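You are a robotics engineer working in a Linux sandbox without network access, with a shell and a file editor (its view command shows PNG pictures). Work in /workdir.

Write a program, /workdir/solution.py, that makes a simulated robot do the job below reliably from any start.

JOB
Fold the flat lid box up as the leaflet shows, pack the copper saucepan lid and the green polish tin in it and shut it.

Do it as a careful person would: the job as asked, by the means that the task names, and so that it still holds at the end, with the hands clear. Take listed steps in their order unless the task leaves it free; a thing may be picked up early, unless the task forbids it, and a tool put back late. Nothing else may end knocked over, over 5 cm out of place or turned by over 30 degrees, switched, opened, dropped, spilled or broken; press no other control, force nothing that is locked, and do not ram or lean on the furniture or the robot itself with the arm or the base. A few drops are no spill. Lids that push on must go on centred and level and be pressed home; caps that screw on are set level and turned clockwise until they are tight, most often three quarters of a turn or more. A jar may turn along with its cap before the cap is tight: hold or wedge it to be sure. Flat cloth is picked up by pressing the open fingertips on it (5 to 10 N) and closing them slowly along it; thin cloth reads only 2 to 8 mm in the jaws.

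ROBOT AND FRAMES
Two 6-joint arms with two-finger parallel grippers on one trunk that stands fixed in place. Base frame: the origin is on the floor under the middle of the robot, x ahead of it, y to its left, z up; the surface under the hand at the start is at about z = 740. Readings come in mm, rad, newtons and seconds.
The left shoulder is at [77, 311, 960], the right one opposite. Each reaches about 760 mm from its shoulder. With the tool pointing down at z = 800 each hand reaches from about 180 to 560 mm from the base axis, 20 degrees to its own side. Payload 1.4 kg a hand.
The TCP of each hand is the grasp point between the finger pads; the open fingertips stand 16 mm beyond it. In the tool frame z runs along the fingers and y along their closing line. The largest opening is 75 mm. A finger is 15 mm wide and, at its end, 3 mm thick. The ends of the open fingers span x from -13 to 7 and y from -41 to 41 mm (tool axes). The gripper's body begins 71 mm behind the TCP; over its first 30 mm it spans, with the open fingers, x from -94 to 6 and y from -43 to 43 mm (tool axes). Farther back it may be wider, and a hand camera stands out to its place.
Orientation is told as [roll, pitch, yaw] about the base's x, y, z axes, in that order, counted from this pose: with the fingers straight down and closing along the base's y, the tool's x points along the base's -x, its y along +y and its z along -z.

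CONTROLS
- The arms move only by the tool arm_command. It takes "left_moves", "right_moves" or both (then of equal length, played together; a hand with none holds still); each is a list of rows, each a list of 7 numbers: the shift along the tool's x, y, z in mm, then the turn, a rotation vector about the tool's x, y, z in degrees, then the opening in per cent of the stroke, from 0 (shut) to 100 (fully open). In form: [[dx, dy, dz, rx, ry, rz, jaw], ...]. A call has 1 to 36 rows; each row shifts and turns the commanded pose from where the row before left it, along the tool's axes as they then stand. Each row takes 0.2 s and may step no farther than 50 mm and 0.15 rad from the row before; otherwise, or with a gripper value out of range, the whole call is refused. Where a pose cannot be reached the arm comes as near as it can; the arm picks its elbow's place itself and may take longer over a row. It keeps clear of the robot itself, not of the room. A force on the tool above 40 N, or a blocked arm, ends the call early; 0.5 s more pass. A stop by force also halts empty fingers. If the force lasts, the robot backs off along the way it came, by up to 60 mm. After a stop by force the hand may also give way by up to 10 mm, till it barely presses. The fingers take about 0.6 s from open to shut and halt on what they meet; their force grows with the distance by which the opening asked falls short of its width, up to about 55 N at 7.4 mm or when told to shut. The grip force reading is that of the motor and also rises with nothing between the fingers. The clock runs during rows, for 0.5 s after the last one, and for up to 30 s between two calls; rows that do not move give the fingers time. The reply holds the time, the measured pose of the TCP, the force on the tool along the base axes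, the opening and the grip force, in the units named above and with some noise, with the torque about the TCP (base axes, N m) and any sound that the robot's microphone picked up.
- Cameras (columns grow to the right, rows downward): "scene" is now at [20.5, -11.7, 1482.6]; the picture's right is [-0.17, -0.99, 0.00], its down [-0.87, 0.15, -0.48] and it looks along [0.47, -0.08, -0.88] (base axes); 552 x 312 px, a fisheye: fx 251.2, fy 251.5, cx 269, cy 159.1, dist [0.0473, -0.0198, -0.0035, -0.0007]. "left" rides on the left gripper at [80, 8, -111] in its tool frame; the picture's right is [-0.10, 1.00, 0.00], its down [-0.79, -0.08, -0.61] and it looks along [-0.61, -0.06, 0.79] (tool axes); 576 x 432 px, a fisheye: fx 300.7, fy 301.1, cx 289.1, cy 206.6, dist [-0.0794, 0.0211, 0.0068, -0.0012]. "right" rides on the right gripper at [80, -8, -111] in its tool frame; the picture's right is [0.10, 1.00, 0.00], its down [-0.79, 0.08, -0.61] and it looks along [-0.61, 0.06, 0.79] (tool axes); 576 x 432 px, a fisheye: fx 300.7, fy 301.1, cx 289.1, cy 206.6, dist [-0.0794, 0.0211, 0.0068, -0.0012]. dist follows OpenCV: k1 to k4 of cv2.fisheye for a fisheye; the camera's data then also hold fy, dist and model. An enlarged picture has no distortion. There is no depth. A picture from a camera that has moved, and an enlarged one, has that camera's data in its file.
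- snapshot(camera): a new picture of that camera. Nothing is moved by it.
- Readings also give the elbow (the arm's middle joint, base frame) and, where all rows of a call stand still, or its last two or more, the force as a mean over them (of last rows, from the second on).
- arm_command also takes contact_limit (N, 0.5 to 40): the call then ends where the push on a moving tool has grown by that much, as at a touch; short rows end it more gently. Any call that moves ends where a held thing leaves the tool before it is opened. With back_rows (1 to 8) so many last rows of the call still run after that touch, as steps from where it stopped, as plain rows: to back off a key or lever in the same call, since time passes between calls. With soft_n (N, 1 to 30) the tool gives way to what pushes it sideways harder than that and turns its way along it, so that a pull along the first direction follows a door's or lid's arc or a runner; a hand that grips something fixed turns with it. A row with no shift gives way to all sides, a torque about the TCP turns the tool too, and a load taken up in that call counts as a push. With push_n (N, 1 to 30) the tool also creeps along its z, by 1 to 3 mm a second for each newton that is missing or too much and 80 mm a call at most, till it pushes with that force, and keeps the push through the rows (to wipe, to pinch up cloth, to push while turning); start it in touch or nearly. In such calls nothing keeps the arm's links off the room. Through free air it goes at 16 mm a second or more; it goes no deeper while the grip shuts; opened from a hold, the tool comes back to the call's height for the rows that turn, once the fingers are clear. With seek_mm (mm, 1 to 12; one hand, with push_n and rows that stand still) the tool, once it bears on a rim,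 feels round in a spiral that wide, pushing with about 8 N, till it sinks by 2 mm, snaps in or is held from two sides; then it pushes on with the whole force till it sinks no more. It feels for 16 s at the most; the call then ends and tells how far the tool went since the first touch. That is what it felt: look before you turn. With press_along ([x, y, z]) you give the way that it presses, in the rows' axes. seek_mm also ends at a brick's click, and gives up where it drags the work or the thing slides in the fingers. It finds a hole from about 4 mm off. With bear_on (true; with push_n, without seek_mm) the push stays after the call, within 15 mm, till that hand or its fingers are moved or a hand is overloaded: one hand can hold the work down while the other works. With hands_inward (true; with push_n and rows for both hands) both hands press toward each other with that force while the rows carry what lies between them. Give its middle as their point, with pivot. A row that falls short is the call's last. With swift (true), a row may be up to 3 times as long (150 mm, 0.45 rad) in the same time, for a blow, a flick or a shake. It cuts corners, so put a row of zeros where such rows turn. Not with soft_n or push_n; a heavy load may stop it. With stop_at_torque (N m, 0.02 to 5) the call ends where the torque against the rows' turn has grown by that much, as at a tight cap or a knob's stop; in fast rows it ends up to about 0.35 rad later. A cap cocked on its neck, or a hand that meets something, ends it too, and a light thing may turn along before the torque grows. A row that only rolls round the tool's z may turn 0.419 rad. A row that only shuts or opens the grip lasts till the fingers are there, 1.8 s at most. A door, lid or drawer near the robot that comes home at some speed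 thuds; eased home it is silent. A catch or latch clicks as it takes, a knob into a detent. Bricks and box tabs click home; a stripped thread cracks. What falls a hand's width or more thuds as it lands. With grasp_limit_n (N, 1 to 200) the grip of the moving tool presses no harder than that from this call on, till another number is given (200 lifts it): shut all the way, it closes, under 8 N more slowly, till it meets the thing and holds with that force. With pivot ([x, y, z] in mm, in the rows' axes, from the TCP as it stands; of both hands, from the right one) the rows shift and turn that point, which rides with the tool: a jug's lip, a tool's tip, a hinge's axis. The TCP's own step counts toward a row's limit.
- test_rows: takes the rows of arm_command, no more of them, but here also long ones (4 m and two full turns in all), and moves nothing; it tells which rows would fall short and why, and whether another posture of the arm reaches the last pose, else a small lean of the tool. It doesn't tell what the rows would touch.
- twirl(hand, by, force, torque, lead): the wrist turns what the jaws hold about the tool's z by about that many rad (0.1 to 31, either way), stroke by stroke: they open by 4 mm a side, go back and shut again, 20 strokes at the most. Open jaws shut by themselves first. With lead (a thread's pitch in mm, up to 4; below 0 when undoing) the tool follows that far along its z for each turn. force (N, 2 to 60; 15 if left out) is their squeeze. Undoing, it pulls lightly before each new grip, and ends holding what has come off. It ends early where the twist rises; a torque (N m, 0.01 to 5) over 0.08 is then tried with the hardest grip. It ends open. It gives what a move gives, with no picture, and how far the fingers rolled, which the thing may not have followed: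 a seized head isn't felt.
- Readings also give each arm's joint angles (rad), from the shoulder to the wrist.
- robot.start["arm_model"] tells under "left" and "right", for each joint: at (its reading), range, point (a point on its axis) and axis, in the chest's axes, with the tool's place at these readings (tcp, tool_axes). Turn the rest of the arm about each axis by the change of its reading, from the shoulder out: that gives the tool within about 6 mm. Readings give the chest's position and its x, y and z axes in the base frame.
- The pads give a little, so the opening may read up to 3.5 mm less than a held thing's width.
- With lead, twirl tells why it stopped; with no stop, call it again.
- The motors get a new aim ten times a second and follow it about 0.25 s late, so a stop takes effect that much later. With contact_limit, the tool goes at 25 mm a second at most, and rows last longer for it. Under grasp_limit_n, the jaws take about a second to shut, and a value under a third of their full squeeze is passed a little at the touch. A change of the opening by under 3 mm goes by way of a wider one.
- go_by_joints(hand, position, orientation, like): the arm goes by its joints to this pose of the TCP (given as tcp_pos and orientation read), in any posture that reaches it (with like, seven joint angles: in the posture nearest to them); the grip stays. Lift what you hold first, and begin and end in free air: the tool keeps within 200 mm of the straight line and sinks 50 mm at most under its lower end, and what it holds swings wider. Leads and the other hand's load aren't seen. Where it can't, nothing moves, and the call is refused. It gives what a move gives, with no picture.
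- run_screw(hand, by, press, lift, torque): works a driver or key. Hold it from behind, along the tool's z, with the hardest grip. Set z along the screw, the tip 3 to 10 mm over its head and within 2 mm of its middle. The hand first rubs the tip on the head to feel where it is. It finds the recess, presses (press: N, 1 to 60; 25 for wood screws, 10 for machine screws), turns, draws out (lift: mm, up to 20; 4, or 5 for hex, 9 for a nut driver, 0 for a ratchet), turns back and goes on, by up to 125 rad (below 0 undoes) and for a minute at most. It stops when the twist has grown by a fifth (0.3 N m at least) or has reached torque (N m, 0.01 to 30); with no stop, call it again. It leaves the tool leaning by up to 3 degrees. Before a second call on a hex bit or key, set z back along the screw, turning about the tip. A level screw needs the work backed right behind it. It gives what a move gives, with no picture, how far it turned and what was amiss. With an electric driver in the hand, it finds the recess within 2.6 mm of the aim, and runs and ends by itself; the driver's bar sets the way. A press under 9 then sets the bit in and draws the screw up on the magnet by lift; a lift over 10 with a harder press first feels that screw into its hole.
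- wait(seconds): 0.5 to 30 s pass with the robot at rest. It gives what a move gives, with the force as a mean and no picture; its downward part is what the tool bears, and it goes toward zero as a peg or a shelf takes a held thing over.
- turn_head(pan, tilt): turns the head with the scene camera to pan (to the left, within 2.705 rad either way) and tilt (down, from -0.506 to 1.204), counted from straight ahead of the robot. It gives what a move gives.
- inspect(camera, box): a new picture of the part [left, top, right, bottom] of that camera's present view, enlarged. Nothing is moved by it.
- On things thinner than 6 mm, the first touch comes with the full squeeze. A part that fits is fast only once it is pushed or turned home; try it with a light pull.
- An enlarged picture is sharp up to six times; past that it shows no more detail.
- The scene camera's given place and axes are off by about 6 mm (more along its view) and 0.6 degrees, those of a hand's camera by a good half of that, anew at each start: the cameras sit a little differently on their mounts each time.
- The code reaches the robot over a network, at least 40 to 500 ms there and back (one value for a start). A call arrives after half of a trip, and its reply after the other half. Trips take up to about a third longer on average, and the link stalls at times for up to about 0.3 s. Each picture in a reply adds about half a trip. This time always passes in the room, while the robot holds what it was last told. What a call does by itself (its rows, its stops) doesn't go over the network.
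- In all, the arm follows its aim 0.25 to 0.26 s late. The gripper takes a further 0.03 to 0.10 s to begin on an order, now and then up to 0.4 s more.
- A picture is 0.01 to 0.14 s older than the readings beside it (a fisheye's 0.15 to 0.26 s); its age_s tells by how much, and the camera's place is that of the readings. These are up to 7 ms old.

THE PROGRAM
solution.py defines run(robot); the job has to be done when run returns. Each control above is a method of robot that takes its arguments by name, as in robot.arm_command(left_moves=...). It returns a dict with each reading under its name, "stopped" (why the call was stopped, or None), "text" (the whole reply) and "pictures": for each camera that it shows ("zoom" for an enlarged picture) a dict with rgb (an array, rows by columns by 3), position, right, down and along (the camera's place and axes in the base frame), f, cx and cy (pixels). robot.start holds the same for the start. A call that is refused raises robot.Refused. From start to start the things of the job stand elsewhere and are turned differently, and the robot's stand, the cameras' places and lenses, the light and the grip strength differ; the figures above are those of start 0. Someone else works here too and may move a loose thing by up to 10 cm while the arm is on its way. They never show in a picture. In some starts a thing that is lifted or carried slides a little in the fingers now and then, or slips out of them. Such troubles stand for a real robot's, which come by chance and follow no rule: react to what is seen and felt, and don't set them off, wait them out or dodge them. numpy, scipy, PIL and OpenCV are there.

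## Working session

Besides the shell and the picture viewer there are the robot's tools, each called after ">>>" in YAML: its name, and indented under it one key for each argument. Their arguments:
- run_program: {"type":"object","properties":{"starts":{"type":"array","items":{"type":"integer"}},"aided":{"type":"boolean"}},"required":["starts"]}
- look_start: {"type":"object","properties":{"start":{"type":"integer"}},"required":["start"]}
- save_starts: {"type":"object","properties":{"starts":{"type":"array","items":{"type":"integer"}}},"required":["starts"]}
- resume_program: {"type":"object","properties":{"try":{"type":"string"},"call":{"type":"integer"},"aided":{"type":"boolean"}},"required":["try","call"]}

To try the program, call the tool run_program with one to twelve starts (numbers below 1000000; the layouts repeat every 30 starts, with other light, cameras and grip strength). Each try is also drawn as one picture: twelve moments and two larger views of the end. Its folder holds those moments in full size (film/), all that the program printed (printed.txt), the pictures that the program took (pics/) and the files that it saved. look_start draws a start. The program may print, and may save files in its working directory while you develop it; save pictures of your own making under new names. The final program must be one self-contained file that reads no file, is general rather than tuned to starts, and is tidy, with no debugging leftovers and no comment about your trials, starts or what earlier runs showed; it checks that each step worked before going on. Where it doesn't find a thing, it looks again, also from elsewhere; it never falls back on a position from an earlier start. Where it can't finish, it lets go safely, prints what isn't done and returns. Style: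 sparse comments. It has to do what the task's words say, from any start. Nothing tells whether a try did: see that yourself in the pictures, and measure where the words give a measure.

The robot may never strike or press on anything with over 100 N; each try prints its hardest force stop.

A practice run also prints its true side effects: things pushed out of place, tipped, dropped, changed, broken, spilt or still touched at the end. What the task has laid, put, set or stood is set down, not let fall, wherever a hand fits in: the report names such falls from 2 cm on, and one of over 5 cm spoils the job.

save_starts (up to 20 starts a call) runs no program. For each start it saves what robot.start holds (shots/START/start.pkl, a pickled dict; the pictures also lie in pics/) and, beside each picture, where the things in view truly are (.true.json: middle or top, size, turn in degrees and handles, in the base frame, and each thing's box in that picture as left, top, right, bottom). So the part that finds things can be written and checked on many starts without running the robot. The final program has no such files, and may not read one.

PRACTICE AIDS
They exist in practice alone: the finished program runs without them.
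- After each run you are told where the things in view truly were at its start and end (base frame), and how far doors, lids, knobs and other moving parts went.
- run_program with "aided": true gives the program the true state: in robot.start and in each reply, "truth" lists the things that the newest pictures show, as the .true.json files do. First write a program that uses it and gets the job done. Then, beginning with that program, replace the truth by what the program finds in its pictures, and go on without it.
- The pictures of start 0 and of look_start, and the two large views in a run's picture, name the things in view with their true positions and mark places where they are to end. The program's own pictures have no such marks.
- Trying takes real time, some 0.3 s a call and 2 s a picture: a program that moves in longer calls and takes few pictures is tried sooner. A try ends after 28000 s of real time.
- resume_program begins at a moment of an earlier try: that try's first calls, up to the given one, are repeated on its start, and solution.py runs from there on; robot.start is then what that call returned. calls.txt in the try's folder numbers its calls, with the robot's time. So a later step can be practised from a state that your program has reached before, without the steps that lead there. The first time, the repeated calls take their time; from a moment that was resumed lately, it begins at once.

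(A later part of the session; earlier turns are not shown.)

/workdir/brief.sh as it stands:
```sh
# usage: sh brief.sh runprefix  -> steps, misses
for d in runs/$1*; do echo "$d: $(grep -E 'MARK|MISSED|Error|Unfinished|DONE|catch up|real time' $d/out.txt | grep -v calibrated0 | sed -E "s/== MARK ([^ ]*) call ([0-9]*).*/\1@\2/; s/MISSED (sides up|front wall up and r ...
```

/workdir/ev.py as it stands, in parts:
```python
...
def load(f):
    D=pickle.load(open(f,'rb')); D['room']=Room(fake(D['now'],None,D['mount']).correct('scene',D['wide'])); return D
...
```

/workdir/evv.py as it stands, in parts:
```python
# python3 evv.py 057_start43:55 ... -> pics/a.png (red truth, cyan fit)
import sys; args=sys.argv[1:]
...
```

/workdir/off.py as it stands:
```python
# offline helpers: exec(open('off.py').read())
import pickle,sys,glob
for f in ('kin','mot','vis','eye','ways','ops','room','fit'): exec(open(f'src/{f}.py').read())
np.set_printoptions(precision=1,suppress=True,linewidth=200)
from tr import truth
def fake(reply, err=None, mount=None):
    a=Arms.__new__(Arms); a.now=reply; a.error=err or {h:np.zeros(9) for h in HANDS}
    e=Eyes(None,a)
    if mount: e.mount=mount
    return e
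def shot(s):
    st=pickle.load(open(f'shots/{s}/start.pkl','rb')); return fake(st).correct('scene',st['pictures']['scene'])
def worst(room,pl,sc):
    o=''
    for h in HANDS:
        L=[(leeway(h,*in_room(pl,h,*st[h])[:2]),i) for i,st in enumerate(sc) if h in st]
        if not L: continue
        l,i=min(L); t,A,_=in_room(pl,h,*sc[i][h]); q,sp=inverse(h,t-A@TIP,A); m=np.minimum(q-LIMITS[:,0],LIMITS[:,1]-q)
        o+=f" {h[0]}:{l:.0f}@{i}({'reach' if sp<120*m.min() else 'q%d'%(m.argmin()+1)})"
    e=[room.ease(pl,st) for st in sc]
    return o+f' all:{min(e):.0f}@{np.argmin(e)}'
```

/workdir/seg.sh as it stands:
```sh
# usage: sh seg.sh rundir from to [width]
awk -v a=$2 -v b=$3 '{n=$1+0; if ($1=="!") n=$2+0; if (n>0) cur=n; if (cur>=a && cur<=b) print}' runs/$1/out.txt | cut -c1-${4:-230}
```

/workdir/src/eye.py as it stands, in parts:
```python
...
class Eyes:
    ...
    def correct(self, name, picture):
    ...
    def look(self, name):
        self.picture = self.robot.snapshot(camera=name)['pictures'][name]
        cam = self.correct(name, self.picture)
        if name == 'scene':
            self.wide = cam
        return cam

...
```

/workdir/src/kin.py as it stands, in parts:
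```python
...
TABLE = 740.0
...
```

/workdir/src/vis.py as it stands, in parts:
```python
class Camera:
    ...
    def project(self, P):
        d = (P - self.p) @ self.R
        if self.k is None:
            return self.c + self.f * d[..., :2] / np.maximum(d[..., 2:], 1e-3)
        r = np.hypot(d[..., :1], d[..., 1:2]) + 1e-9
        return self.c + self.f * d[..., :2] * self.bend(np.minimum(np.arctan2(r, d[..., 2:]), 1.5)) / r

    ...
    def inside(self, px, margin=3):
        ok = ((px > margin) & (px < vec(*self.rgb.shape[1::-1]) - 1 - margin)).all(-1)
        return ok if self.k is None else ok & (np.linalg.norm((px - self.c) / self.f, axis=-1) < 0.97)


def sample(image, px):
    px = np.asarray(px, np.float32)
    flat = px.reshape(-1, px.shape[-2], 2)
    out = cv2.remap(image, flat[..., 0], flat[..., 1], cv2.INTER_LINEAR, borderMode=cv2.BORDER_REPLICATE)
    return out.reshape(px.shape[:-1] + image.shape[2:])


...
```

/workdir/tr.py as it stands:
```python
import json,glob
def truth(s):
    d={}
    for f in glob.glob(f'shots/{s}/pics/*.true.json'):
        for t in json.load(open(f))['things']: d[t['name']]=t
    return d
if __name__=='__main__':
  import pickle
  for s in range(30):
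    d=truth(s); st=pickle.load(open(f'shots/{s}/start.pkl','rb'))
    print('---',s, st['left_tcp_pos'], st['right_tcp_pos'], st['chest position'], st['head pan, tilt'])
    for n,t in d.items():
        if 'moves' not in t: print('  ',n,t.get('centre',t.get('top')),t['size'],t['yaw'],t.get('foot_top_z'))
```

>>> run_program:
  starts: [92,106,96,117,108,34,35,37,38,40]
  aided: true

```text
start 92: the program ran to its end; ended at 919 s after 472 calls; force stops 0; side effects: none; picture: runs/065_start92/film.png
truly, at the start (base frame, mm): flat lid box middle [457.0, -174.0, 741.0], turned 34.0 degrees; copper saucepan lid middle [578.0, 359.0, 755.0], turned -129.0 degrees; flat lid box inside top [456.0, -172.0, 743.0], turned 34.0 degrees; green polish tin middle [411.0, -450.0, 749.0], turned -179.0 degrees; flat lid box left side middle [351.0, -247.0, 741.0], turned to 0.0 degrees (shut 90.0, open 0.0); flat lid box lid middle [331.0, 11.0, 741.0], turned to -0.0 degrees (shut 90.0, open 0.0); flat lid box left lid wing middle [232.0, -54.0, 741.0], turned to 0.0 degrees (shut 90.0, open 0.0); flat lid box lid flap middle [272.0, 97.0, 741.0], turned to 0.0 degrees (shut 90.0, open 0.0); flat lid box left back ear middle [287.0, -154.0, 741.0], turned to 0.0 degrees (shut 90.0, open 0.0); flat lid box left front ear middle [415.0, -339.0, 741.0], turned to -0.0 degrees (shut 90.0, open 0.0); flat lid box back wall middle [393.0, -79.0, 741.0], turned to -0.0 degrees (shut 90.0, open 0.0); flat lid box right lid wing middle [427.0, 80.0, 741.0], turned to 0.0 degrees (shut 90.0, open 0.0); flat lid box front wall middle [522.0, -268.0, 741.0], turned to -0.0 degrees (shut 90.0, open 0.0); flat lid box wall top middle [540.0, -293.0, 741.0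], turned to -0.0 degrees (shut 90.0, open 0.0); flat lid box right back ear middle [500.0, -8.0, 741.0], turned to 0.0 degrees (shut 90.0, open 0.0); flat lid box inner wall middle [557.0, -318.0, 741.0], turned to -0.0 degrees (shut 90.0, open 0.0)
truly, at the end (base frame, mm): flat lid box middle [357.0, -17.0, 741.0], turned 4.0 degrees; copper saucepan lid middle [387.0, -14.0, 758.0], turned 155.0 degrees; flat lid box inside top [357.0, -16.0, 743.0], turned 4.0 degrees
truly, parts that move: flat lid box left side turns from 90 (shut) to 0 (open) degrees: 0 at the start, 0 to 143.4 on the way, 90.1 at the end; flat lid box lid turns from 90 (shut) to 0 (open) degrees: -0 at the start, -1.1 to 97 on the way, 92.5 at the end; flat lid box left lid wing turns from 90 (shut) to 0 (open) degrees: 0 at the start, -0.3 to 154 on the way, 88.3 at the end; flat lid box lid flap turns from 90 (shut) to 0 (open) degrees: 0 at the start, -21 to 137.9 on the way, 87.3 at the end; flat lid box left back ear turns from 90 (shut) to 0 (open) degrees: 0 at the start, -19.2 to 168.5 on the way, 89.6 at the end; flat lid box left front ear turns from 90 (shut) to 0 (open) degrees: -0 at the start, -19.2 to 133.9 on the way, 89.6 at the end; flat lid box back wall turns from 90 (shut) to 0 (open) degrees: -0 at the start, -2.5 to 89.9 on the way, 87.9 at the end; flat lid box right lid wing turns from 90 (shut) to 0 (open) degrees: 0 at the start, -0.2 to 156.2 on the way, 88.7 at the end

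start 106: the program ran to its end; ended at 962 s after 489 calls; force stops 0; side effects: none; picture: runs/065_start106/film.png
truly, at the start (base frame, mm): flat lid box middle [449.0, -150.0, 741.0], turned 28.0 degrees; copper saucepan lid middle [377.0, 382.0, 755.0], turned 116.0 degrees; flat lid box inside top [448.0, -148.0, 743.0], turned 28.0 degrees; green polish tin middle [553.0, -483.0, 749.0], turned 15.0 degrees; flat lid box left front ear middle [387.0, -309.0, 741.0], turned to -0.0 degrees (shut 90.0, open 0.0); flat lid box lid flap middle [296.0, 140.0, 741.0], turned to 0.0 degrees (shut 90.0, open 0.0); flat lid box right lid wing middle [448.0, 106.0, 741.0], turned to 0.0 degrees (shut 90.0, open 0.0); flat lid box left side middle [334.0, -210.0, 741.0], turned to 0.0 degrees (shut 90.0, open 0.0); flat lid box inner wall middle [530.0, -305.0, 741.0], turned to -0.0 degrees (shut 90.0, open 0.0); flat lid box wall top middle [516.0, -278.0, 741.0], turned to -0.0 degrees (shut 90.0, open 0.0); flat lid box lid middle [345.0, 48.0, 741.0], turned to 0.0 degrees (shut 90.0, open 0.0); flat lid box front wall middle [502.0, -251.0, 741.0], turned to -0.0 degrees (shut 90.0, open 0.0)
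truly, at the end (base frame, mm): flat lid box middle [362.0, -36.0, 741.0], turned -1.0 degrees; copper saucepan lid middle [393.0, -36.0, 758.0], turned 39.0 degrees; flat lid box inside top [362.0, -34.0, 743.0], turned -1.0 degrees
truly, parts that move: flat lid box left front ear turns from 90 (shut) to 0 (open) degrees: -0 at the start, -27.9 to 132.3 on the way, 89.6 at the end; flat lid box lid flap turns from 90 (shut) to 0 (open) degrees: 0 at the start, -21.8 to 138 on the way, 87.9 at the end; flat lid box right lid wing turns from 90 (shut) to 0 (open) degrees: 0 at the start, 0 to 155 on the way, 88.6 at the end; flat lid box left side turns from 90 (shut) to 0 (open) degrees: 0 at the start, 0 to 146.9 on the way, 90.5 at the end; flat lid box inner wall turns from 90 (shut) to 0 (open) degrees: -0 at the start, -0 to 109.8 on the way, 94.9 at the end; flat lid box wall top turns from 90 (shut) to 0 (open) degrees: -0 at the start, -0 to 98.3 on the way, 84.3 at the end; flat lid box lid turns from 90 (shut) to 0 (open) degrees: 0 at the start, -1 to 91.9 on the way, 91.8 at the end; flat lid box front wall turns from 90 (shut) to 0 (open) degrees: -0 at the start, -0 to 90.5 on the way, 89.5 at the end

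start 96: the program ran to its end; ended at 873 s after 428 calls; force stops 1, the hardest at 40 N; side effects: none; picture: runs/065_start96/film.png
truly, at the start (base frame, mm): flat lid box middle [364.0, -112.0, 741.0], turned 8.0 degrees; copper saucepan lid middle [351.0, 385.0, 755.0], turned -89.0 degrees; flat lid box inside top [364.0, -110.0, 743.0], turned 8.0 degrees; green polish tin middle [282.0, -383.0, 749.0], turned -31.0 degrees; flat lid box wall top middle [385.0, -255.0, 741.0], turned to -0.0 degrees (shut 90.0, open 0.0); flat lid box inner wall middle [389.0, -285.0, 741.0], turned to -0.0 degrees (shut 90.0, open 0.0); flat lid box front wall middle [380.0, -225.0, 741.0], turned to -0.0 degrees (shut 90.0, open 0.0); flat lid box left front ear middle [252.0, -241.0, 741.0], turned to -0.0 degrees (shut 90.0, open 0.0); flat lid box right front ear middle [508.0, -205.0, 741.0], turned to -0.0 degrees (shut 90.0, open 0.0); flat lid box left side middle [236.0, -130.0, 741.0], turned to 0.0 degrees (shut 90.0, open 0.0); flat lid box lid flap middle [318.0, 213.0, 741.0], turned to 0.0 degrees (shut 90.0, open 0.0); flat lid box right side middle [492.0, -93.0, 741.0], turned to 0.0 degrees (shut 90.0, open 0.0); flat lid box back wall middle [348.0, 2.0, 741.0], turned to -0.0 degrees (shut 90.0, open 0.0); flat lid box left back ear middle [221.0, -18.0, 741.0], turned to 0.0 degrees (shut 90.0, open 0.0); flat lid box lid middle [333.0, 109.0, 741.0], turned to 0.0 degrees (shut 90.0, open 0.0); flat lid box right back ear middle [476.0, 18.0, 741.0], turned to 0.0 degrees (shut 90.0, open 0.0)
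truly, at the end (base frame, mm): flat lid box middle [355.0, -40.0, 741.0], turned -6.0 degrees; copper saucepan lid middle [385.0, -43.0, 758.0], turned 174.0 degrees; flat lid box inside top [356.0, -39.0, 743.0], turned -6.0 degrees; flat lid box wall top middle [347.0, -123.0, 797.0], turned to 85.5 degrees (shut 90.0, open 0.0); flat lid box left front ear middle [275.0, -116.0, 769.0], turned to 89.6 degrees (shut 90.0, open 0.0); flat lid box front wall middle [347.0, -127.0, 769.0], turned to 89.5 degrees (shut 90.0, open 0.0)
truly, parts that move: flat lid box wall top turns from 90 (shut) to 0 (open) degrees: -0 at the start, -0 to 95.9 on the way, 85.5 at the end; flat lid box inner wall turns from 90 (shut) to 0 (open) degrees: -0 at the start, -0 to 105.1 on the way, 93.7 at the end; flat lid box front wall turns from 90 (shut) to 0 (open) degrees: -0 at the start, -0 to 90.6 on the way, 89.5 at the end; flat lid box left front ear turns from 90 (shut) to 0 (open) degrees: -0 at the start, -19.9 to 134.3 on the way, 89.6 at the end; flat lid box right front ear turns from 90 (shut) to 0 (open) degrees: -0 at the start, -10.3 to 132.9 on the way, 89.6 at the end; flat lid box left side turns from 90 (shut) to 0 (open) degrees: 0 at the start, 0 to 143.6 on the way, 89.5 at the end; flat lid box lid flap turns from 90 (shut) to 0 (open) degrees: 0 at the start, -20.9 to 136.6 on the way, 88.2 at the end; flat lid box right side turns from 90 (shut) to 0 (open) degrees: 0 at the start, 0 to 139.7 on the way, 89.5 at the end

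start 117: the program ran to its end; ended at 848 s after 436 calls; force stops 0; side effects: none; picture: runs/065_start117/film.png
truly, at the start (base frame, mm): flat lid box middle [475.0, -92.0, 741.0], turned 33.0 degrees; copper saucepan lid middle [475.0, 375.0, 755.0], turned -99.0 degrees; flat lid box inside top [474.0, -90.0, 743.0], turned 33.0 degrees; green polish tin middle [580.0, -361.0, 749.0], turned -69.0 degrees; flat lid box lid middle [354.0, 96.0, 741.0], turned to -0.0 degrees (shut 90.0, open 0.0); flat lid box lid flap middle [297.0, 184.0, 741.0], turned to 0.0 degrees (shut 90.0, open 0.0); flat lid box left lid wing middle [252.0, 35.0, 741.0], turned to 0.0 degrees (shut 90.0, open 0.0); flat lid box right lid wing middle [452.0, 163.0, 741.0], turned to 0.0 degrees (shut 90.0, open 0.0); flat lid box back wall middle [413.0, 4.0, 741.0], turned to -0.0 degrees (shut 90.0, open 0.0); flat lid box left back ear middle [305.0, -67.0, 741.0], turned to 0.0 degrees (shut 90.0, open 0.0); flat lid box right back ear middle [522.0, 73.0, 741.0], turned to 0.0 degrees (shut 90.0, open 0.0); flat lid box left side middle [366.0, -162.0, 741.0], turned to 0.0 degrees (shut 90.0, open 0.0); flat lid box right side middle [583.0, -22.0, 741.0], turned to 0.0 degrees (shut 90.0, open 0.0); flat lid box left front ear middle [427.0, -256.0, 741.0], turned to -0.0 degrees (shut 90.0, open 0.0); flat lid box front wall middle [537.0, -188.0, 741.0], turned to -0.0 degrees (shut 90.0, open 0.0)
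truly, at the end (base frame, mm): flat lid box middle [385.0, -14.0, 741.0], turned 3.0 degrees; copper saucepan lid middle [415.0, -15.0, 758.0], turned -168.0 degrees; flat lid box inside top [385.0, -12.0, 743.0], turned 3.0 degrees; green polish tin middle [331.0, -28.0, 752.0], turned -61.0 degrees
truly, parts that move: flat lid box lid turns from 90 (shut) to 0 (open) degrees: -0 at the start, -1.1 to 92 on the way, 92 at the end; flat lid box lid flap turns from 90 (shut) to 0 (open) degrees: 0 at the start, -21.4 to 137.4 on the way, 87.8 at the end; flat lid box left lid wing turns from 90 (shut) to 0 (open) degrees: 0 at the start, -0.1 to 155.5 on the way, 89 at the end; flat lid box right lid wing turns from 90 (shut) to 0 (open) degrees: 0 at the start, 0 to 156.2 on the way, 89.3 at the end; flat lid box back wall turns from 90 (shut) to 0 (open) degrees: -0 at the start, -2.5 to 90.4 on the way, 87.7 at the end; flat lid box left back ear turns from 90 (shut) to 0 (open) degrees: 0 at the start, -20.9 to 167.6 on the way, 89.9 at the end; flat lid box right back ear turns from 90 (shut) to 0 (open) degrees: 0 at the start, -9.4 to 171.3 on the way, 89.8 at the end; flat lid box left side turns from 90 (shut) to 0 (open) degrees: 0 at the start, 0 to 144.1 on the way, 89.9 at the end

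start 108: the program ran to its end; ended at 962 s after 550 calls; force stops 0; side effects: parcel tin on the floor; parcel tin was dropped, not set down; picture: runs/065_start108/film.png
truly, at the start (base frame, mm): flat lid box middle [479.0, 108.0, 741.0], turned 6.0 degrees; copper saucepan lid middle [607.0, 599.0, 755.0], turned -127.0 degrees; flat lid box inside top [479.0, 110.0, 743.0], turned 6.0 degrees; green polish tin middle [436.0, -167.0, 749.0], turned 66.0 degrees; flat lid box left front ear middle [362.0, -17.0, 741.0], turned to -0.0 degrees (shut 90.0, open 0.0); flat lid box left side middle [351.0, 95.0, 741.0], turned to 0.0 degrees (shut 90.0, open 0.0); flat lid box front wall middle [491.0, -6.0, 741.0], turned to -0.0 degrees (shut 90.0, open 0.0); flat lid box wall top middle [494.0, -36.0, 741.0], turned to -0.0 degrees (shut 90.0, open 0.0); flat lid box left back ear middle [339.0, 207.0, 741.0], turned to 0.0 degrees (shut 90.0, open 0.0); flat lid box inner wall middle [497.0, -67.0, 741.0], turned to -0.0 degrees (shut 90.0, open 0.0); flat lid box lid flap middle [445.0, 434.0, 741.0], turned to 0.0 degrees (shut 90.0, open 0.0); flat lid box left lid wing middle [338.0, 321.0, 741.0], turned to 0.0 degrees (shut 90.0, open 0.0); flat lid box back wall middle [467.0, 222.0, 741.0], turned to -0.0 degrees (shut 90.0, open 0.0); flat lid box lid middle [456.0, 330.0, 741.0], turned to 0.0 degrees (shut 90.0, open 0.0); flat lid box right front ear middle [619.0, 10.0, 741.0], turned to -0.0 degrees (shut 90.0, open 0.0); flat lid box right side middle [608.0, 122.0, 741.0], turned to 0.0 degrees (shut 90.0, open 0.0)
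truly, at the end (base frame, mm): flat lid box middle [429.0, -69.0, 741.0], turned -29.0 degrees; copper saucepan lid middle [607.0, 599.0, 755.0], turned -127.0 degrees; flat lid box inside top [430.0, -67.0, 743.0], turned -29.0 degrees; green polish tin middle [455.0, -482.0, 9.0], turned 65.0 degrees; flat lid box inner wall middle [355.0, -205.0, 798.0], turned to 1.3 degrees (shut 90.0, open 0.0); flat lid box wall top middle [366.0, -185.0, 778.0], turned to 1.3 degrees (shut 90.0, open 0.0); flat lid box front wall middle [377.0, -164.0, 759.0], turned to 38.3 degrees (shut 90.0, open 0.0); flat lid box left lid wing middle [435.0, 187.0, 742.0], turned to 0.9 degrees (shut 90.0, open 0.0); flat lid box right front ear middle [454.0, -185.0, 773.0], turned to 76.0 degrees (shut 90.0, open 0.0)
truly, parts that move: flat lid box left front ear turns from 90 (shut) to 0 (open) degrees: -0 at the start, -25.9 to 132.3 on the way, 75.2 at the end; flat lid box left side turns from 90 (shut) to 0 (open) degrees: 0 at the start, 0 to 145.9 on the way, 73.9 at the end; flat lid box front wall turns from 90 (shut) to 0 (open) degrees: -0 at the start, -0 to 81.7 on the way, 38.3 at the end; flat lid box wall top turns from 90 (shut) to 0 (open) degrees: -0 at the start, -0 to 3.8 on the way, 1.3 at the end; flat lid box left back ear turns from 90 (shut) to 0 (open) degrees: 0 at the start, -25.8 to 135.4 on the way, 77.1 at the end; flat lid box inner wall turns from 90 (shut) to 0 (open) degrees: -0 at the start, -0 to 2.3 on the way, 1.3 at the end; flat lid box lid flap turns from 90 (shut) to 0 (open) degrees: 0 at the start, 0 to 0 on the way, 0 at the end; flat lid box left lid wing turns from 90 (shut) to 0 (open) degrees: 0 at the start, 0 to 0.9 on the way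, 0.9 at the end

start 34: the program ran to its end; ended at 870 s after 421 calls; force stops 0; side effects: none; picture: runs/065_start34/film.png
truly, at the start (base frame, mm): flat lid box middle [435.0, 12.0, 741.0], turned 16.0 degrees; copper saucepan lid middle [413.0, 445.0, 755.0], turned -160.0 degrees; flat lid box inside top [435.0, 14.0, 743.0], turned 16.0 degrees; green polish tin middle [550.0, -381.0, 749.0], turned -140.0 degrees; flat lid box left lid wing middle [258.0, 197.0, 741.0], turned to 0.0 degrees (shut 90.0, open 0.0); flat lid box left back ear middle [280.0, 85.0, 741.0], turned to 0.0 degrees (shut 90.0, open 0.0); flat lid box lid middle [373.0, 227.0, 741.0], turned to 0.0 degrees (shut 90.0, open 0.0); flat lid box back wall middle [403.0, 122.0, 741.0], turned to -0.0 degrees (shut 90.0, open 0.0); flat lid box lid flap middle [344.0, 327.0, 741.0], turned to 0.0 degrees (shut 90.0, open 0.0); flat lid box left side middle [311.0, -24.0, 741.0], turned to 0.0 degrees (shut 90.0, open 0.0); flat lid box right lid wing middle [486.0, 263.0, 741.0], turned to 0.0 degrees (shut 90.0, open 0.0); flat lid box right back ear middle [528.0, 156.0, 741.0], turned to 0.0 degrees (shut 90.0, open 0.0); flat lid box right side middle [559.0, 48.0, 741.0], turned to 0.0 degrees (shut 90.0, open 0.0); flat lid box left front ear middle [343.0, -132.0, 741.0], turned to -0.0 degrees (shut 90.0, open 0.0); flat lid box front wall middle [467.0, -97.0, 741.0], turned to -0.0 degrees (shut 90.0, open 0.0); flat lid box inner wall middle [484.0, -156.0, 741.0], turned to -0.0 degrees (shut 90.0, open 0.0)
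truly, at the end (base frame, mm): flat lid box middle [362.0, -27.0, 741.0], turned 0.0 degrees; copper saucepan lid middle [388.0, -22.0, 758.0], turned 117.0 degrees; flat lid box inside top [362.0, -25.0, 743.0], turned 0.0 degrees
truly, parts that move: flat lid box left lid wing turns from 90 (shut) to 0 (open) degrees: 0 at the start, -0.2 to 154 on the way, 88.1 at the end; flat lid box left back ear turns from 90 (shut) to 0 (open) degrees: 0 at the start, -15.8 to 168.4 on the way, 89.7 at the end; flat lid box lid turns from 90 (shut) to 0 (open) degrees: 0 at the start, -1 to 92.3 on the way, 92.3 at the end; flat lid box back wall turns from 90 (shut) to 0 (open) degrees: -0 at the start, -2.4 to 90.1 on the way, 87.8 at the end; flat lid box lid flap turns from 90 (shut) to 0 (open) degrees: 0 at the start, -21 to 137.6 on the way, 87.4 at the end; flat lid box left side turns from 90 (shut) to 0 (open) degrees: 0 at the start, 0 to 142.1 on the way, 89.7 at the end; flat lid box right lid wing turns from 90 (shut) to 0 (open) degrees: 0 at the start, 0 to 154.6 on the way, 88.6 at the end; flat lid box right back ear turns from 90 (shut) to 0 (open) degrees: 0 at the start, -6.6 to 172 on the way, 90.3 at the end

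start 35: the program ran to its end; ended at 1118 s after 577 calls; force stops 0; side effects: none; picture: runs/065_start35/film.png
truly, at the start (base frame, mm): flat lid box middle [399.0, 105.0, 741.0], turned 27.0 degrees; copper saucepan lid middle [507.0, 529.0, 755.0], turned 114.0 degrees; flat lid box inside top [398.0, 107.0, 743.0], turned 27.0 degrees; green polish tin middle [354.0, -139.0, 749.0], turned 67.0 degrees; flat lid box left front ear middle [334.0, -53.0, 741.0], turned to -0.0 degrees (shut 90.0, open 0.0); flat lid box left side middle [284.0, 47.0, 741.0], turned to 0.0 degrees (shut 90.0, open 0.0); flat lid box front wall middle [450.0, 3.0, 741.0], turned to -0.0 degrees (shut 90.0, open 0.0); flat lid box lid flap middle [252.0, 398.0, 741.0], turned to 0.0 degrees (shut 90.0, open 0.0); flat lid box wall top middle [464.0, -25.0, 741.0], turned to -0.0 degrees (shut 90.0, open 0.0); flat lid box left back ear middle [233.0, 148.0, 741.0], turned to 0.0 degrees (shut 90.0, open 0.0); flat lid box inner wall middle [478.0, -52.0, 741.0], turned to -0.0 degrees (shut 90.0, open 0.0); flat lid box back wall middle [348.0, 207.0, 741.0], turned to -0.0 degrees (shut 90.0, open 0.0); flat lid box lid middle [299.0, 305.0, 741.0], turned to -0.0 degrees (shut 90.0, open 0.0); flat lid box right lid wing middle [404.0, 361.0, 741.0], turned to 0.0 degrees (shut 90.0, open 0.0); flat lid box left lid wing middle [192.0, 255.0, 741.0], turned to 0.0 degrees (shut 90.0, open 0.0); flat lid box right front ear middle [565.0, 62.0, 741.0], turned to -0.0 degrees (shut 90.0, open 0.0)
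truly, at the end (base frame, mm): flat lid box middle [388.0, -15.0, 741.0], turned 4.0 degrees; copper saucepan lid middle [416.0, -12.0, 758.0], turned 39.0 degrees; flat lid box inside top [388.0, -13.0, 743.0], turned 4.0 degrees
truly, parts that move: flat lid box left front ear turns from 90 (shut) to 0 (open) degrees: -0 at the start, -14.9 to 132.3 on the way, 89.6 at the end; flat lid box left side turns from 90 (shut) to 0 (open) degrees: 0 at the start, 0 to 141.9 on the way, 90 at the end; flat lid box front wall turns from 90 (shut) to 0 (open) degrees: -0 at the start, -0 to 90.5 on the way, 89.5 at the end; flat lid box lid flap turns from 90 (shut) to 0 (open) degrees: 0 at the start, -20.9 to 137 on the way, 87.9 at the end; flat lid box wall top turns from 90 (shut) to 0 (open) degrees: -0 at the start, -0 to 98.3 on the way, 86.6 at the end; flat lid box left back ear turns from 90 (shut) to 0 (open) degrees: 0 at the start, -14.9 to 168.3 on the way, 89.7 at the end; flat lid box inner wall turns from 90 (shut) to 0 (open) degrees: -0 at the start, -0.1 to 109.1 on the way, 92.6 at the end; flat lid box back wall turns from 90 (shut) to 0 (open) degrees: -0 at the start, -2.3 to 90.4 on the way, 87.7 at the end

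start 37: the program ran to its end; ended at 612 s after 320 calls; force stops 5, the hardest at 46 N; side effects: none; picture: runs/065_start37/film.png
truly, at the start (base frame, mm): flat lid box middle [410.0, 31.0, 741.0], turned -24.0 degrees; copper saucepan lid middle [440.0, 558.0, 755.0], turned 12.0 degrees; flat lid box inside top [411.0, 33.0, 743.0], turned -24.0 degrees; green polish tin middle [308.0, -210.0, 749.0], turned 103.0 degrees; flat lid box inner wall middle [339.0, -129.0, 741.0], turned to -0.0 degrees (shut 90.0, open 0.0); flat lid box left lid wing middle [394.0, 287.0, 741.0], turned to 0.0 degrees (shut 90.0, open 0.0); flat lid box wall top middle [351.0, -101.0, 741.0], turned to -0.0 degrees (shut 90.0, open 0.0); flat lid box right front ear middle [483.0, -124.0, 741.0], turned to -0.0 degrees (shut 90.0, open 0.0); flat lid box front wall middle [364.0, -73.0, 741.0], turned to -0.0 degrees (shut 90.0, open 0.0); flat lid box lid flap middle [543.0, 331.0, 741.0], turned to 0.0 degrees (shut 90.0, open 0.0)
truly, at the end (base frame, mm): flat lid box middle [370.0, 16.0, 742.0], turned -13.0 degrees; copper saucepan lid middle [440.0, 558.0, 755.0], turned 12.0 degrees; flat lid box inside top [371.0, 17.0, 743.0], turned -13.0 degrees; green polish tin middle [325.0, -308.0, 749.0], turned 103.0 degrees; flat lid box left lid wing middle [306.0, 263.0, 742.0], turned to 0.1 degrees (shut 90.0, open 0.0); flat lid box lid flap middle [444.0, 335.0, 741.0], turned to 0.0 degrees (shut 90.0, open 0.0); flat lid box lid middle [421.0, 233.0, 742.0], turned to 0.1 degrees (shut 90.0, open 0.0); flat lid box left back ear middle [282.0, 151.0, 765.0], turned to -13.6 degrees (shut 90.0, open 0.0); flat lid box inner wall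 middle [331.0, -155.0, 742.0], turned to 0.0 degrees (shut 90.0, open 0.0)
truly, parts that move: flat lid box inner wall turns from 90 (shut) to 0 (open) degrees: -0 at the start, -0 to -0 on the way, 0 at the end; flat lid box left lid wing turns from 90 (shut) to 0 (open) degrees: 0 at the start, 0 to 0.1 on the way, 0.1 at the end; flat lid box wall top turns from 90 (shut) to 0 (open) degrees: -0 at the start, -0 to -0 on the way, 0 at the end; flat lid box right front ear turns from 90 (shut) to 0 (open) degrees: -0 at the start, -15 to 135.3 on the way, 76.2 at the end; flat lid box front wall turns from 90 (shut) to 0 (open) degrees: -0 at the start, -0 to 0.6 on the way, 0.2 at the end; flat lid box lid flap turns from 90 (shut) to 0 (open) degrees: 0 at the start, 0 to 0 on the way, 0 at the end; flat lid box left back ear turns from 90 (shut) to 0 (open) degrees: 0 at the start, -63.1 to 0 on the way, -13.6 at the end; flat lid box lid turns from 90 (shut) to 0 (open) degrees: 0 at the start, -0.1 to 0.2 on the way, 0.1 at the end

start 38: the program ran to its end; ended at 1369 s after 599 calls; force stops 0; side effects: none; picture: runs/065_start38/film.png
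truly, at the start (base frame, mm): flat lid box middle [476.0, 86.0, 741.0], turned -11.0 degrees; copper saucepan lid middle [428.0, 511.0, 755.0], turned 98.0 degrees; flat lid box inside top [477.0, 88.0, 743.0], turned -11.0 degrees; green polish tin middle [494.0, -330.0, 749.0], turned 39.0 degrees; flat lid box left lid wing middle [401.0, 331.0, 741.0], turned to 0.0 degrees (shut 90.0, open 0.0); flat lid box lid flap middle [536.0, 408.0, 741.0], turned to 0.0 degrees (shut 90.0, open 0.0); flat lid box lid middle [517.0, 306.0, 741.0], turned to 0.0 degrees (shut 90.0, open 0.0); flat lid box left back ear middle [370.0, 220.0, 741.0], turned to 0.0 degrees (shut 90.0, open 0.0); flat lid box inner wall middle [444.0, -86.0, 741.0], turned to -0.0 degrees (shut 90.0, open 0.0)
truly, at the end (base frame, mm): flat lid box middle [415.0, -8.0, 742.0], turned -11.0 degrees; copper saucepan lid middle [435.0, 583.0, 755.0], turned 99.0 degrees; flat lid box inside top [415.0, -6.0, 743.0], turned -11.0 degrees; green polish tin middle [498.0, -422.0, 749.0], turned 39.0 degrees; flat lid box left lid wing middle [344.0, 238.0, 742.0], turned to 0.5 degrees (shut 90.0, open 0.0); flat lid box lid flap middle [480.0, 314.0, 742.0], turned to 0.0 degrees (shut 90.0, open 0.0); flat lid box lid middle [459.0, 211.0, 741.0], turned to 0.0 degrees (shut 90.0, open 0.0)
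truly, parts that move: flat lid box left lid wing turns from 90 (shut) to 0 (open) degrees: 0 at the start, 0 to 0.6 on the way, 0.5 at the end; flat lid box lid flap turns from 90 (shut) to 0 (open) degrees: 0 at the start, 0 to 0.1 on the way, 0 at the end; flat lid box lid turns from 90 (shut) to 0 (open) degrees: 0 at the start, -0.2 to 0.3 on the way, 0 at the end; flat lid box left back ear turns from 90 (shut) to 0 (open) degrees: 0 at the start, -35.5 to 135.8 on the way, 75.4 at the end; flat lid box inner wall turns from 90 (shut) to 0 (open) degrees: -0 at the start, -0 to 109.9 on the way, 62.5 at the end; flat lid box left side turns from 90 (shut) to 0 (open) degrees: 0 at the start, 0 to 148.9 on the way, 85.2 at the end; flat lid box back wall turns from 90 (shut) to 0 (open) degrees: -0 at the start, -0.8 to 0.3 on the way, -0 at the end; flat lid box left front ear turns from 90 (shut) to 0 (open) degrees: -0 at the start, -35.5 to 132.6 on the way, 83.5 at the end

start 40: the program ran to its end; ended at 917 s after 453 calls; force stops 0; side effects: none; picture: runs/065_start40/film.png
truly, at the start (base frame, mm): flat lid box middle [429.0, 106.0, 741.0], turned -27.0 degrees; copper saucepan lid middle [361.0, 495.0, 755.0], turned -86.0 degrees; flat lid box inside top [430.0, 108.0, 743.0], turned -27.0 degrees; green polish tin middle [478.0, -234.0, 749.0], turned -94.0 degrees; flat lid box left lid wing middle [425.0, 362.0, 741.0], turned to 0.0 degrees (shut 90.0, open 0.0); flat lid box left back ear middle [364.0, 265.0, 741.0], turned to 0.0 degrees (shut 90.0, open 0.0); flat lid box inner wall middle [350.0, -50.0, 741.0], turned to -0.0 degrees (shut 90.0, open 0.0); flat lid box lid flap middle [576.0, 399.0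, 741.0], turned to 0.0 degrees (shut 90.0, open 0.0); flat lid box lid middle [529.0, 306.0, 741.0], turned to 0.0 degrees (shut 90.0, open 0.0); flat lid box wall top middle [364.0, -23.0, 741.0], turned to -0.0 degrees (shut 90.0, open 0.0)
truly, at the end (base frame, mm): flat lid box middle [366.0, -29.0, 741.0], turned -1.0 degrees; copper saucepan lid middle [394.0, -26.0, 758.0], turned 168.0 degrees; flat lid box inside top [366.0, -27.0, 743.0], turned -1.0 degrees
truly, parts that move: flat lid box left lid wing turns from 90 (shut) to 0 (open) degrees: 0 at the start, -0.1 to 154.3 on the way, 89.1 at the end; flat lid box left back ear turns from 90 (shut) to 0 (open) degrees: 0 at the start, -16.8 to 168.3 on the way, 90.2 at the end; flat lid box inner wall turns from 90 (shut) to 0 (open) degrees: -0 at the start, -0 to 109.8 on the way, 96.5 at the end; flat lid box lid flap turns from 90 (shut) to 0 (open) degrees: 0 at the start, -21 to 136.6 on the way, 88 at the end; flat lid box lid turns from 90 (shut) to 0 (open) degrees: 0 at the start, -1 to 91.9 on the way, 91.7 at the end; flat lid box wall top turns from 90 (shut) to 0 (open) degrees: -0 at the start, -0 to 97.5 on the way, 82.7 at the end; flat lid box left side turns from 90 (shut) to 0 (open) degrees: 0 at the start, 0 to 142.5 on the way, 89.7 at the end; flat lid box back wall turns from 90 (shut) to 0 (open) degrees: -0 at the start, -2.4 to 90.6 on the way, 87.7 at the end
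```

```bash
cd /workdir; sh brief.sh 065 70 | sed -E 's/catch up [a-z]+ \[[^]]*\] \[[^]]*\]/CU/g; s/real time.*//' | cut -c1-1100
```

```text
runs/065_start106: blank_found0@7 sides0@109 sides1@128 sides2@191 front_ears0@222 back_ears0@239 front_wall0@267 front_wall1@299 tabs0@310 back_ears0@329 back_wall0@356 far_wing0@377 near_wing0@398 flap0@418 saucepan_lid0@441 polish_tin0@465 lid_shut0@489 DONE 'back': 85, 'lid': 95, 'flap': 76 end@489 
runs/065_start108: blank_found0@7 sides0@96 sides1@143 sides2@159 sides3@228 front_ears0@255 back_ears0@284 front_wall0@312 MISS the polish tin is nowhere to be seen front_wall1@350 MISS the polish tin is nowhere to be seen front_wall2@370 MISS the polish tin is nowhere to be seen front_wall3@390 MISS the polish tin is nowhere to be seen front_wall4@410 MISS the polish tin is nowhere to be seen front_wall5@430 MISS the polish tin is nowhere to be seen front_wall6@450 MISS the polish tin is nowhere to be seen front_wall7@470 MISS the polish tin is nowhere to be seen front_wall8@490 MISS the polish tin is nowhere to be seen front_wall9@510 MISS the polish tin is nowhere to be seen front_wall10@530 MISS the polish tin is nowhere to be seen front_wall11@550 <run_path>.Unfinished: "front wall up and rolled over" did not succeed end@550 
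runs/065_start117: blank_found0@7 sides0@109 sides1@160 front_ears0@179 back_ears0@196 front_wall0@224 front_wall1@246 tabs0@257 back_ears0@276 back_wall0@303 far_wing0@324 near_wing0@345 flap0@365 saucepan_lid0@388 polish_tin0@412 lid_shut0@436 DONE 'back': 86, 'lid': 94, 'flap': 76 end@436 
runs/065_start34: blank_found0@7 sides0@86 sides1@104 sides2@154 front_ears0@173 back_ears0@191 front_wall0@219 front_wall1@241 tabs0@252 back_ears0@271 back_wall0@288 far_wing0@309 near_wing0@330 flap0@350 saucepan_lid0@373 polish_tin0@397 lid_shut0@421 DONE 'back': 85, 'lid': 94, 'flap': 74 end@421 
runs/065_start35: blank_found0@7 sides0@92 sides1@142 sides2@190 sides3@238 sides4@255 sides5@273 front_ears0@309 back_ears0@329 front_wall0@357 front_wall1@397 tabs0@408 back_ears0@427 back_wall0@444 far_wing0@465 near_wing0@486 flap0@506 saucepan_lid0@537 polish_tin0@553 lid_shut0@577 DONE 'back': 90, 'lid': 92, 'flap': 58 end@577 
runs/065_start37: blank_found0@7 sides0@100 sides1@179 front_ears0@207 MISSED back ears in stopped in row 10 (left hand): the force on the to back_ears0@258 MISSED back ears in stopped in row 5 (left hand): the force on the too back_ears1@278 MISSED back ears in stopped in row 5 (left hand): the force on the too back_ears2@292 MISSED back ears in stopped in row 5 (left hand): the force on the too back_ears3@306 MISSED back ears in stopped in row 5 (left hand): the force on the too back_ears4@320 <run_path>.Unfinished: "back ears in" did not succeed end@320 
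runs/065_start38: blank_found0@7 sides0@97 sides1@182 front_ears0@229 back_ears0@258 front_wall0@286 MISS the right hand holds 31.5 mm front_wall1@325 MISS the right hand holds 48.7 mm front_wall2@354 MISS the right hand holds 49.6 mm front_wall3@383 MISS the right hand holds 50.6 mm front_wall4@412 MISS the right hand holds 51.0 mm front_wall5@441 MISS the right hand holds 51.0 mm front_wall6@470 MISS the right hand holds 32.8 mm front_wall7@501 MISS the right hand holds 51.0 mm front_wall8@520 MISS the right hand holds 35.3 mm front_wall9@549 MISS the right hand holds 34.2 mm front_wall10@568 MISS the right hand holds 32.3 mm front_wall11@599 <run_path>.Unfinished: "front wall up and rolled over" did not succeed end@599 
runs/065_start40: blank_found0@7 sides0@79 sides1@127 front_ears0@170 back_ears0@199 front_wall0@227 front_wall1@259 tabs0@270 back_ears0@289 back_wall0@316 far_wing0@337 near_wing0@358 flap0@378 saucepan_lid0@401 MISSED polish tin packed the right hand holds 0.0 mm polish_tin0@413 polish_tin1@429 lid_shut0@453 DONE 'back': 87, 'lid': 92, 'flap': 64 end@453 
runs/065_start92: blank_found0@7 sides0@108 sides1@126 sides2@176 front_ears0@205 back_ears0@222 front_wall0@250 front_wall1@282 tabs0@293 back_ears0@312 back_wall0@339 far_wing0@360 near_wing0@381 flap0@401 saucepan_lid0@432 polish_tin0@448 lid_shut0@472 DONE 'back': 86, 'lid': 94, 'flap': 75 end@472 
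runs/065_start96: blank_found0@7 sides0@98 sides1@148 front_ears0@167 back_ears0@185 front_wall0@221 MISS stopped in row 1 (right hand): the force on the tool passed its l front_wall1@256 tabs0@267 back_ears0@286 back_wall0@303 far_wing0@324 near_wing0@345 flap0@365 saucepan_lid0@388 polish_tin0@404 lid_shut0@428 DONE 'back': 89, 'lid': 93, 'flap': 61 end@428 
```

```bash
cd /workdir && cat > /tmp/t.py <<'E'
exec(open('off.py').read())
ims=[]
for s in (108,37,38,92,35,40):
    log=pickle.load(open(f'runs/065_start{s}/log.pkl','rb'))
    wide=next(r for n,kw,r in log if n=='snapshot' and kw['camera']=='scene')
    cam=fake(wide['cal'][4]).correct('scene',wide['pictures']['scene'])
    G=np.stack(np.meshgrid(np.arange(1100,100,-4.0), np.arange(1000,-1000,-4.0), TABLE, indexing='ij'), -1)[:, :, 0]
    px=cam.project(G); im=(sample(cam.rgb,px)*cam.inside(px)[...,None]).astype(np.uint8).copy()
    for y in (-500,0,500): cv2.line(im,((1000-y)//4,0),((1000-y)//4,12),(255,0,0),1)
    cv2.putText(im,str(s),(5,20),0,0.6,(255,255,0),2); ims.append(im)
cv2.imwrite('pics/a.png',np.vstack([np.hstack(ims[i:i+2]) for i in (0,2,4)])[...,::-1])
E
python3 /tmp/t.py; grep -E "polish tin \[|set_down|^plan.*\['" runs/065_start108/out.txt | cut -c1-130; python3 - <<'E'
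import sys; sys.path.insert(0,'/workdir')
from tr import truth
import inspect; print(inspect.getsource(truth))
E
```

```text
polish tin [ 441.  -159.4] [ 436.8 -162.1] [436.0, -167.0, 749.0]
47 set_down r at [-76.4 -347.2 2.9] o45.9 g50 err [-0 -0 0] F [-2 -0 2]  |
48 set_down r at [-76.3 -347.5 70.8] o67.7 g0 err [-0 -0 -2] F [1 -0 -2]  |
plan [500.9 124.9   1.2] -> [370.  32. -24.] 8 ['left', -1, 90]
plan [500.9 124.9   1.2] -> [370.  32. -24.] 8 ['left', -1, 90]
polish tin [ 448.7 -238.4] [ 445.5 -241.1] [444.0, -245.0, 749.0]
167 set_down r at [-60.7 -512.7 3.9] o45.9 g50 err [-1 -1 2] F [-1 -0 2]  |
168 set_down r at [-60.9 -511.7 69.3] o68.0 g0 err [-1 0 -2] F [2 -1 -2]  |
plan [376.2  32.1 -23.3] -> [390.  32. -20.] 12 ['right', 1, 90]
plan [389.9  34.4 -20.2] -> [370.  16. -16.] 11 ['left', 1, 90]
plan [372.2  18.8 -16.1] -> [440.  16. -20.] 11 ['right', 1, 90]
plan [445.3  22.7 -17.6] -> [430. -64. -28.] 10 ['right', 1, 90]
polish tin [ 456.8 -387.8] [ 450.9 -390.6] [448.0, -393.0, 749.0]
320 set_down r at [168.6 -471.6 3.8] o45.9 g50 err [-1 -0 1] F [-6 0 -0]  |
321 set_down r at [168.5 -471.4 70.4] o68.0 g0 err [-2 0 -3] F [-2 -0 -2]  |
def truth(s):
    d={}
    for f in glob.glob(f'shots/{s}/pics/*.true.json'):
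        for t in json.load(open(f))['things']: d[t['name']]=t
    return d
```

View /workdir/pics/a.png

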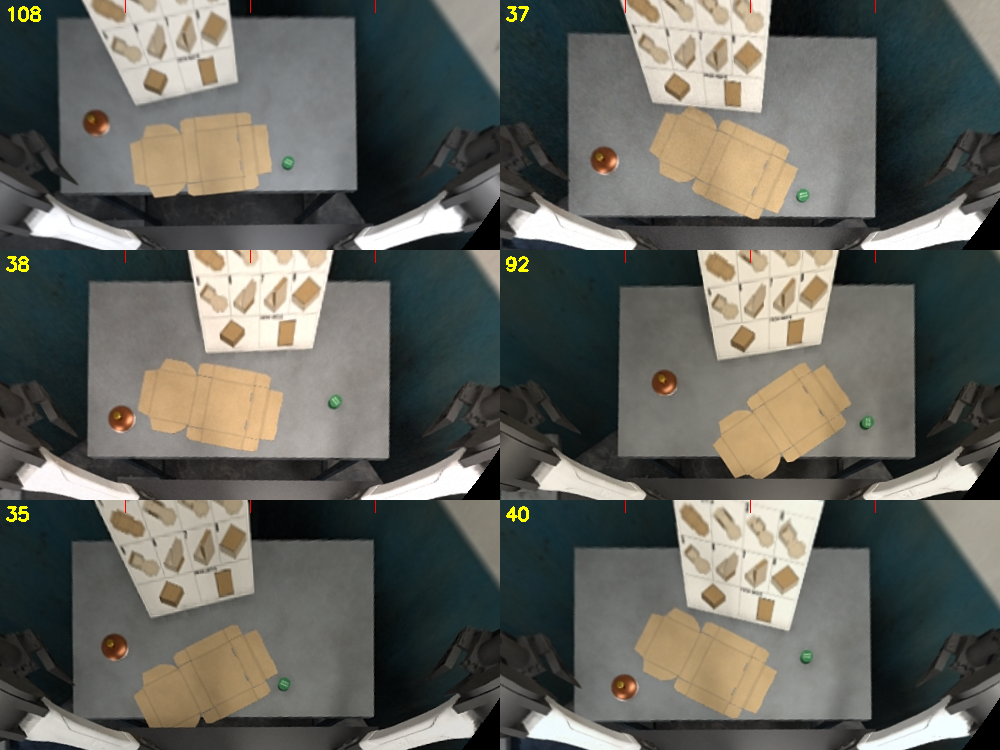

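```bash
cd /workdir && sh seg.sh 065_start37 205 262 200 | grep -vE "pick|set_|unpin|back_off"; sh seg.sh 065_start37 270 278 200 | grep -vE "pick|set_|unpin|back_off"
```

```text
210 take_side r at [109.6 -31.6 94.9] o49.7 g0 err [1 -1 1] F [-5 -6 -0]  |
  seen [383.1  15.2 -23.5] d[-0.4 -0.1 -0.3] [1051, 1065, 1064, 1069]
218 take_side r at [99.5 -28.6 24.6] o2.2 g50 err [3 2 1] F [5 4 2]  | 393,14,1 S+=88
219 shift_by_side r at [100.4 -28.6 25.1] o2.2 g50 err [3 2 -0] F [5 5 -2]  | 392,14,1
220 shift_by_side r at [100.1 -29 25.7] o2.2 g50 err [2 -0 0] F [-1 -2 1]  | 378,15,1 y-16 S-=87
221 let_go r at [107.1 -27.6 90.4] o50.0 g0 err [2 1 -3] F [6 4 -2]  | 378,15,0 S+=82
  seen [372.8  13.7 -16.6] d[-0.7 -0.5 -0.3] S+=81/82 FE-=89/-30 [1076, 1089, 1088, 1093]
plan [372.8  13.7 -16.6] -> [372.8  13.7 -16.6] 15 None
232 fold_ears l at [90 126.5 95.1] o75.1 g0 err [-1 1 1] F [7 0 0]  |
  seen [372.7  14.1 -16.6] d[-0.7 -0.2 -0.3] [1052, 1080, 1065, 1074]
240 fold_ears r at [ 2 -51 93] o0.0 g38 err [3 -1 0] F [-3 -4 -1]  | FE-=-30
241 pin r at [-0.4 -52.4 4.7] o0.0 g39 err [8 15 13] F [-1 -5 26]  |
242 pin r at [-0.1 -52.4 5.1] o0.0 g39 err [8 15 10] F [1 -2 19]  |
243 fold_ears l at [26.4 60.2 20.8] o75.1 g0 err [-4 2 -3] F [-1 2 -1]  | S+=78 BE+=125
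244 fold_ears l at [32.9 55.4 24.4] o75.1 g0 err [-2 2 -0] F [-4 1 2]  | S+=75 BE+=133
245 fold_ears l at [31.4 54.2 21.7] o75.1 g0 err [-2 1 0] F [-0 1 1]  |
246 fold_ears l at [30.8 111.3 92.4] o75.1 g0 err [-0 1 -3] F [1 0 -3]  | BE+=75
   ! 247 stopped in row 10 (left hand): the force on the tool passed its limit at 41 N (the readings are from after the stop); the commanded pose is now the measured one
MISSED back ears in stopped in row 10 (left hand): the force on the tool passed its limit at 41 N (the readings are from after the stop); the commanded pose is now the measured one
  seen [371.   14.3 -16.1] d[-0.5 -0.   0.2] S-=74/76 S+=75/75 BE-=0/-25 BE+=75/75 WT=-3/0 [533, 551, 525, 539]
== MARK back_ears_in0 call 258 time 466.4 | 376,15,1 y-16 t0 BE-=-25
>> back ears in 1
plan [371.   14.3 -16.1] -> [371.   14.3 -16.1] 18 None
261 fold_ears l at [-92.4 126.3 93.4] o75.1 g0 err [-1 0 -1] F [0 -0 3]  |
  seen [370.7  14.1 -16.2] d[-0.8 -0.2  0.1] [517, 518, 535, 538]
270 pin r at [-2.4 -53.4 4.7] o0.0 g39 err [5 14 11] F [-4 -5 24]  | 376,15,0 S-=79
271 pin r at [-2.3 -53.3 5.2] o0.0 g39 err [5 14 9] F [-3 -4 20]  |
272 pin r at [-2.8 -52.6 5.6] o0.0 g38 err [5 15 8] F [-1 -4 19]  |
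   ! 273 stopped in row 5 (left hand): the force on the tool passed its limit at 44 N (the readings are from after the stop); the commanded pose is now the measured one
MISSED back ears in stopped in row 5 (left hand): the force on the tool passed its limit at 44 N (the readings are from after the stop); the commanded pose is now the measured one
  seen [367.6  14.6 -15.3] d[ 0.1  0.3 -0. ] [404]
== MARK back_ears_in1 call 278 time 524.5 | 372,15,1 y-15 t0 BE-=-20
>> back ears in 2
plan [367.6  14.6 -15.3] -> [367.6  14.6 -15.3] 18 None
```

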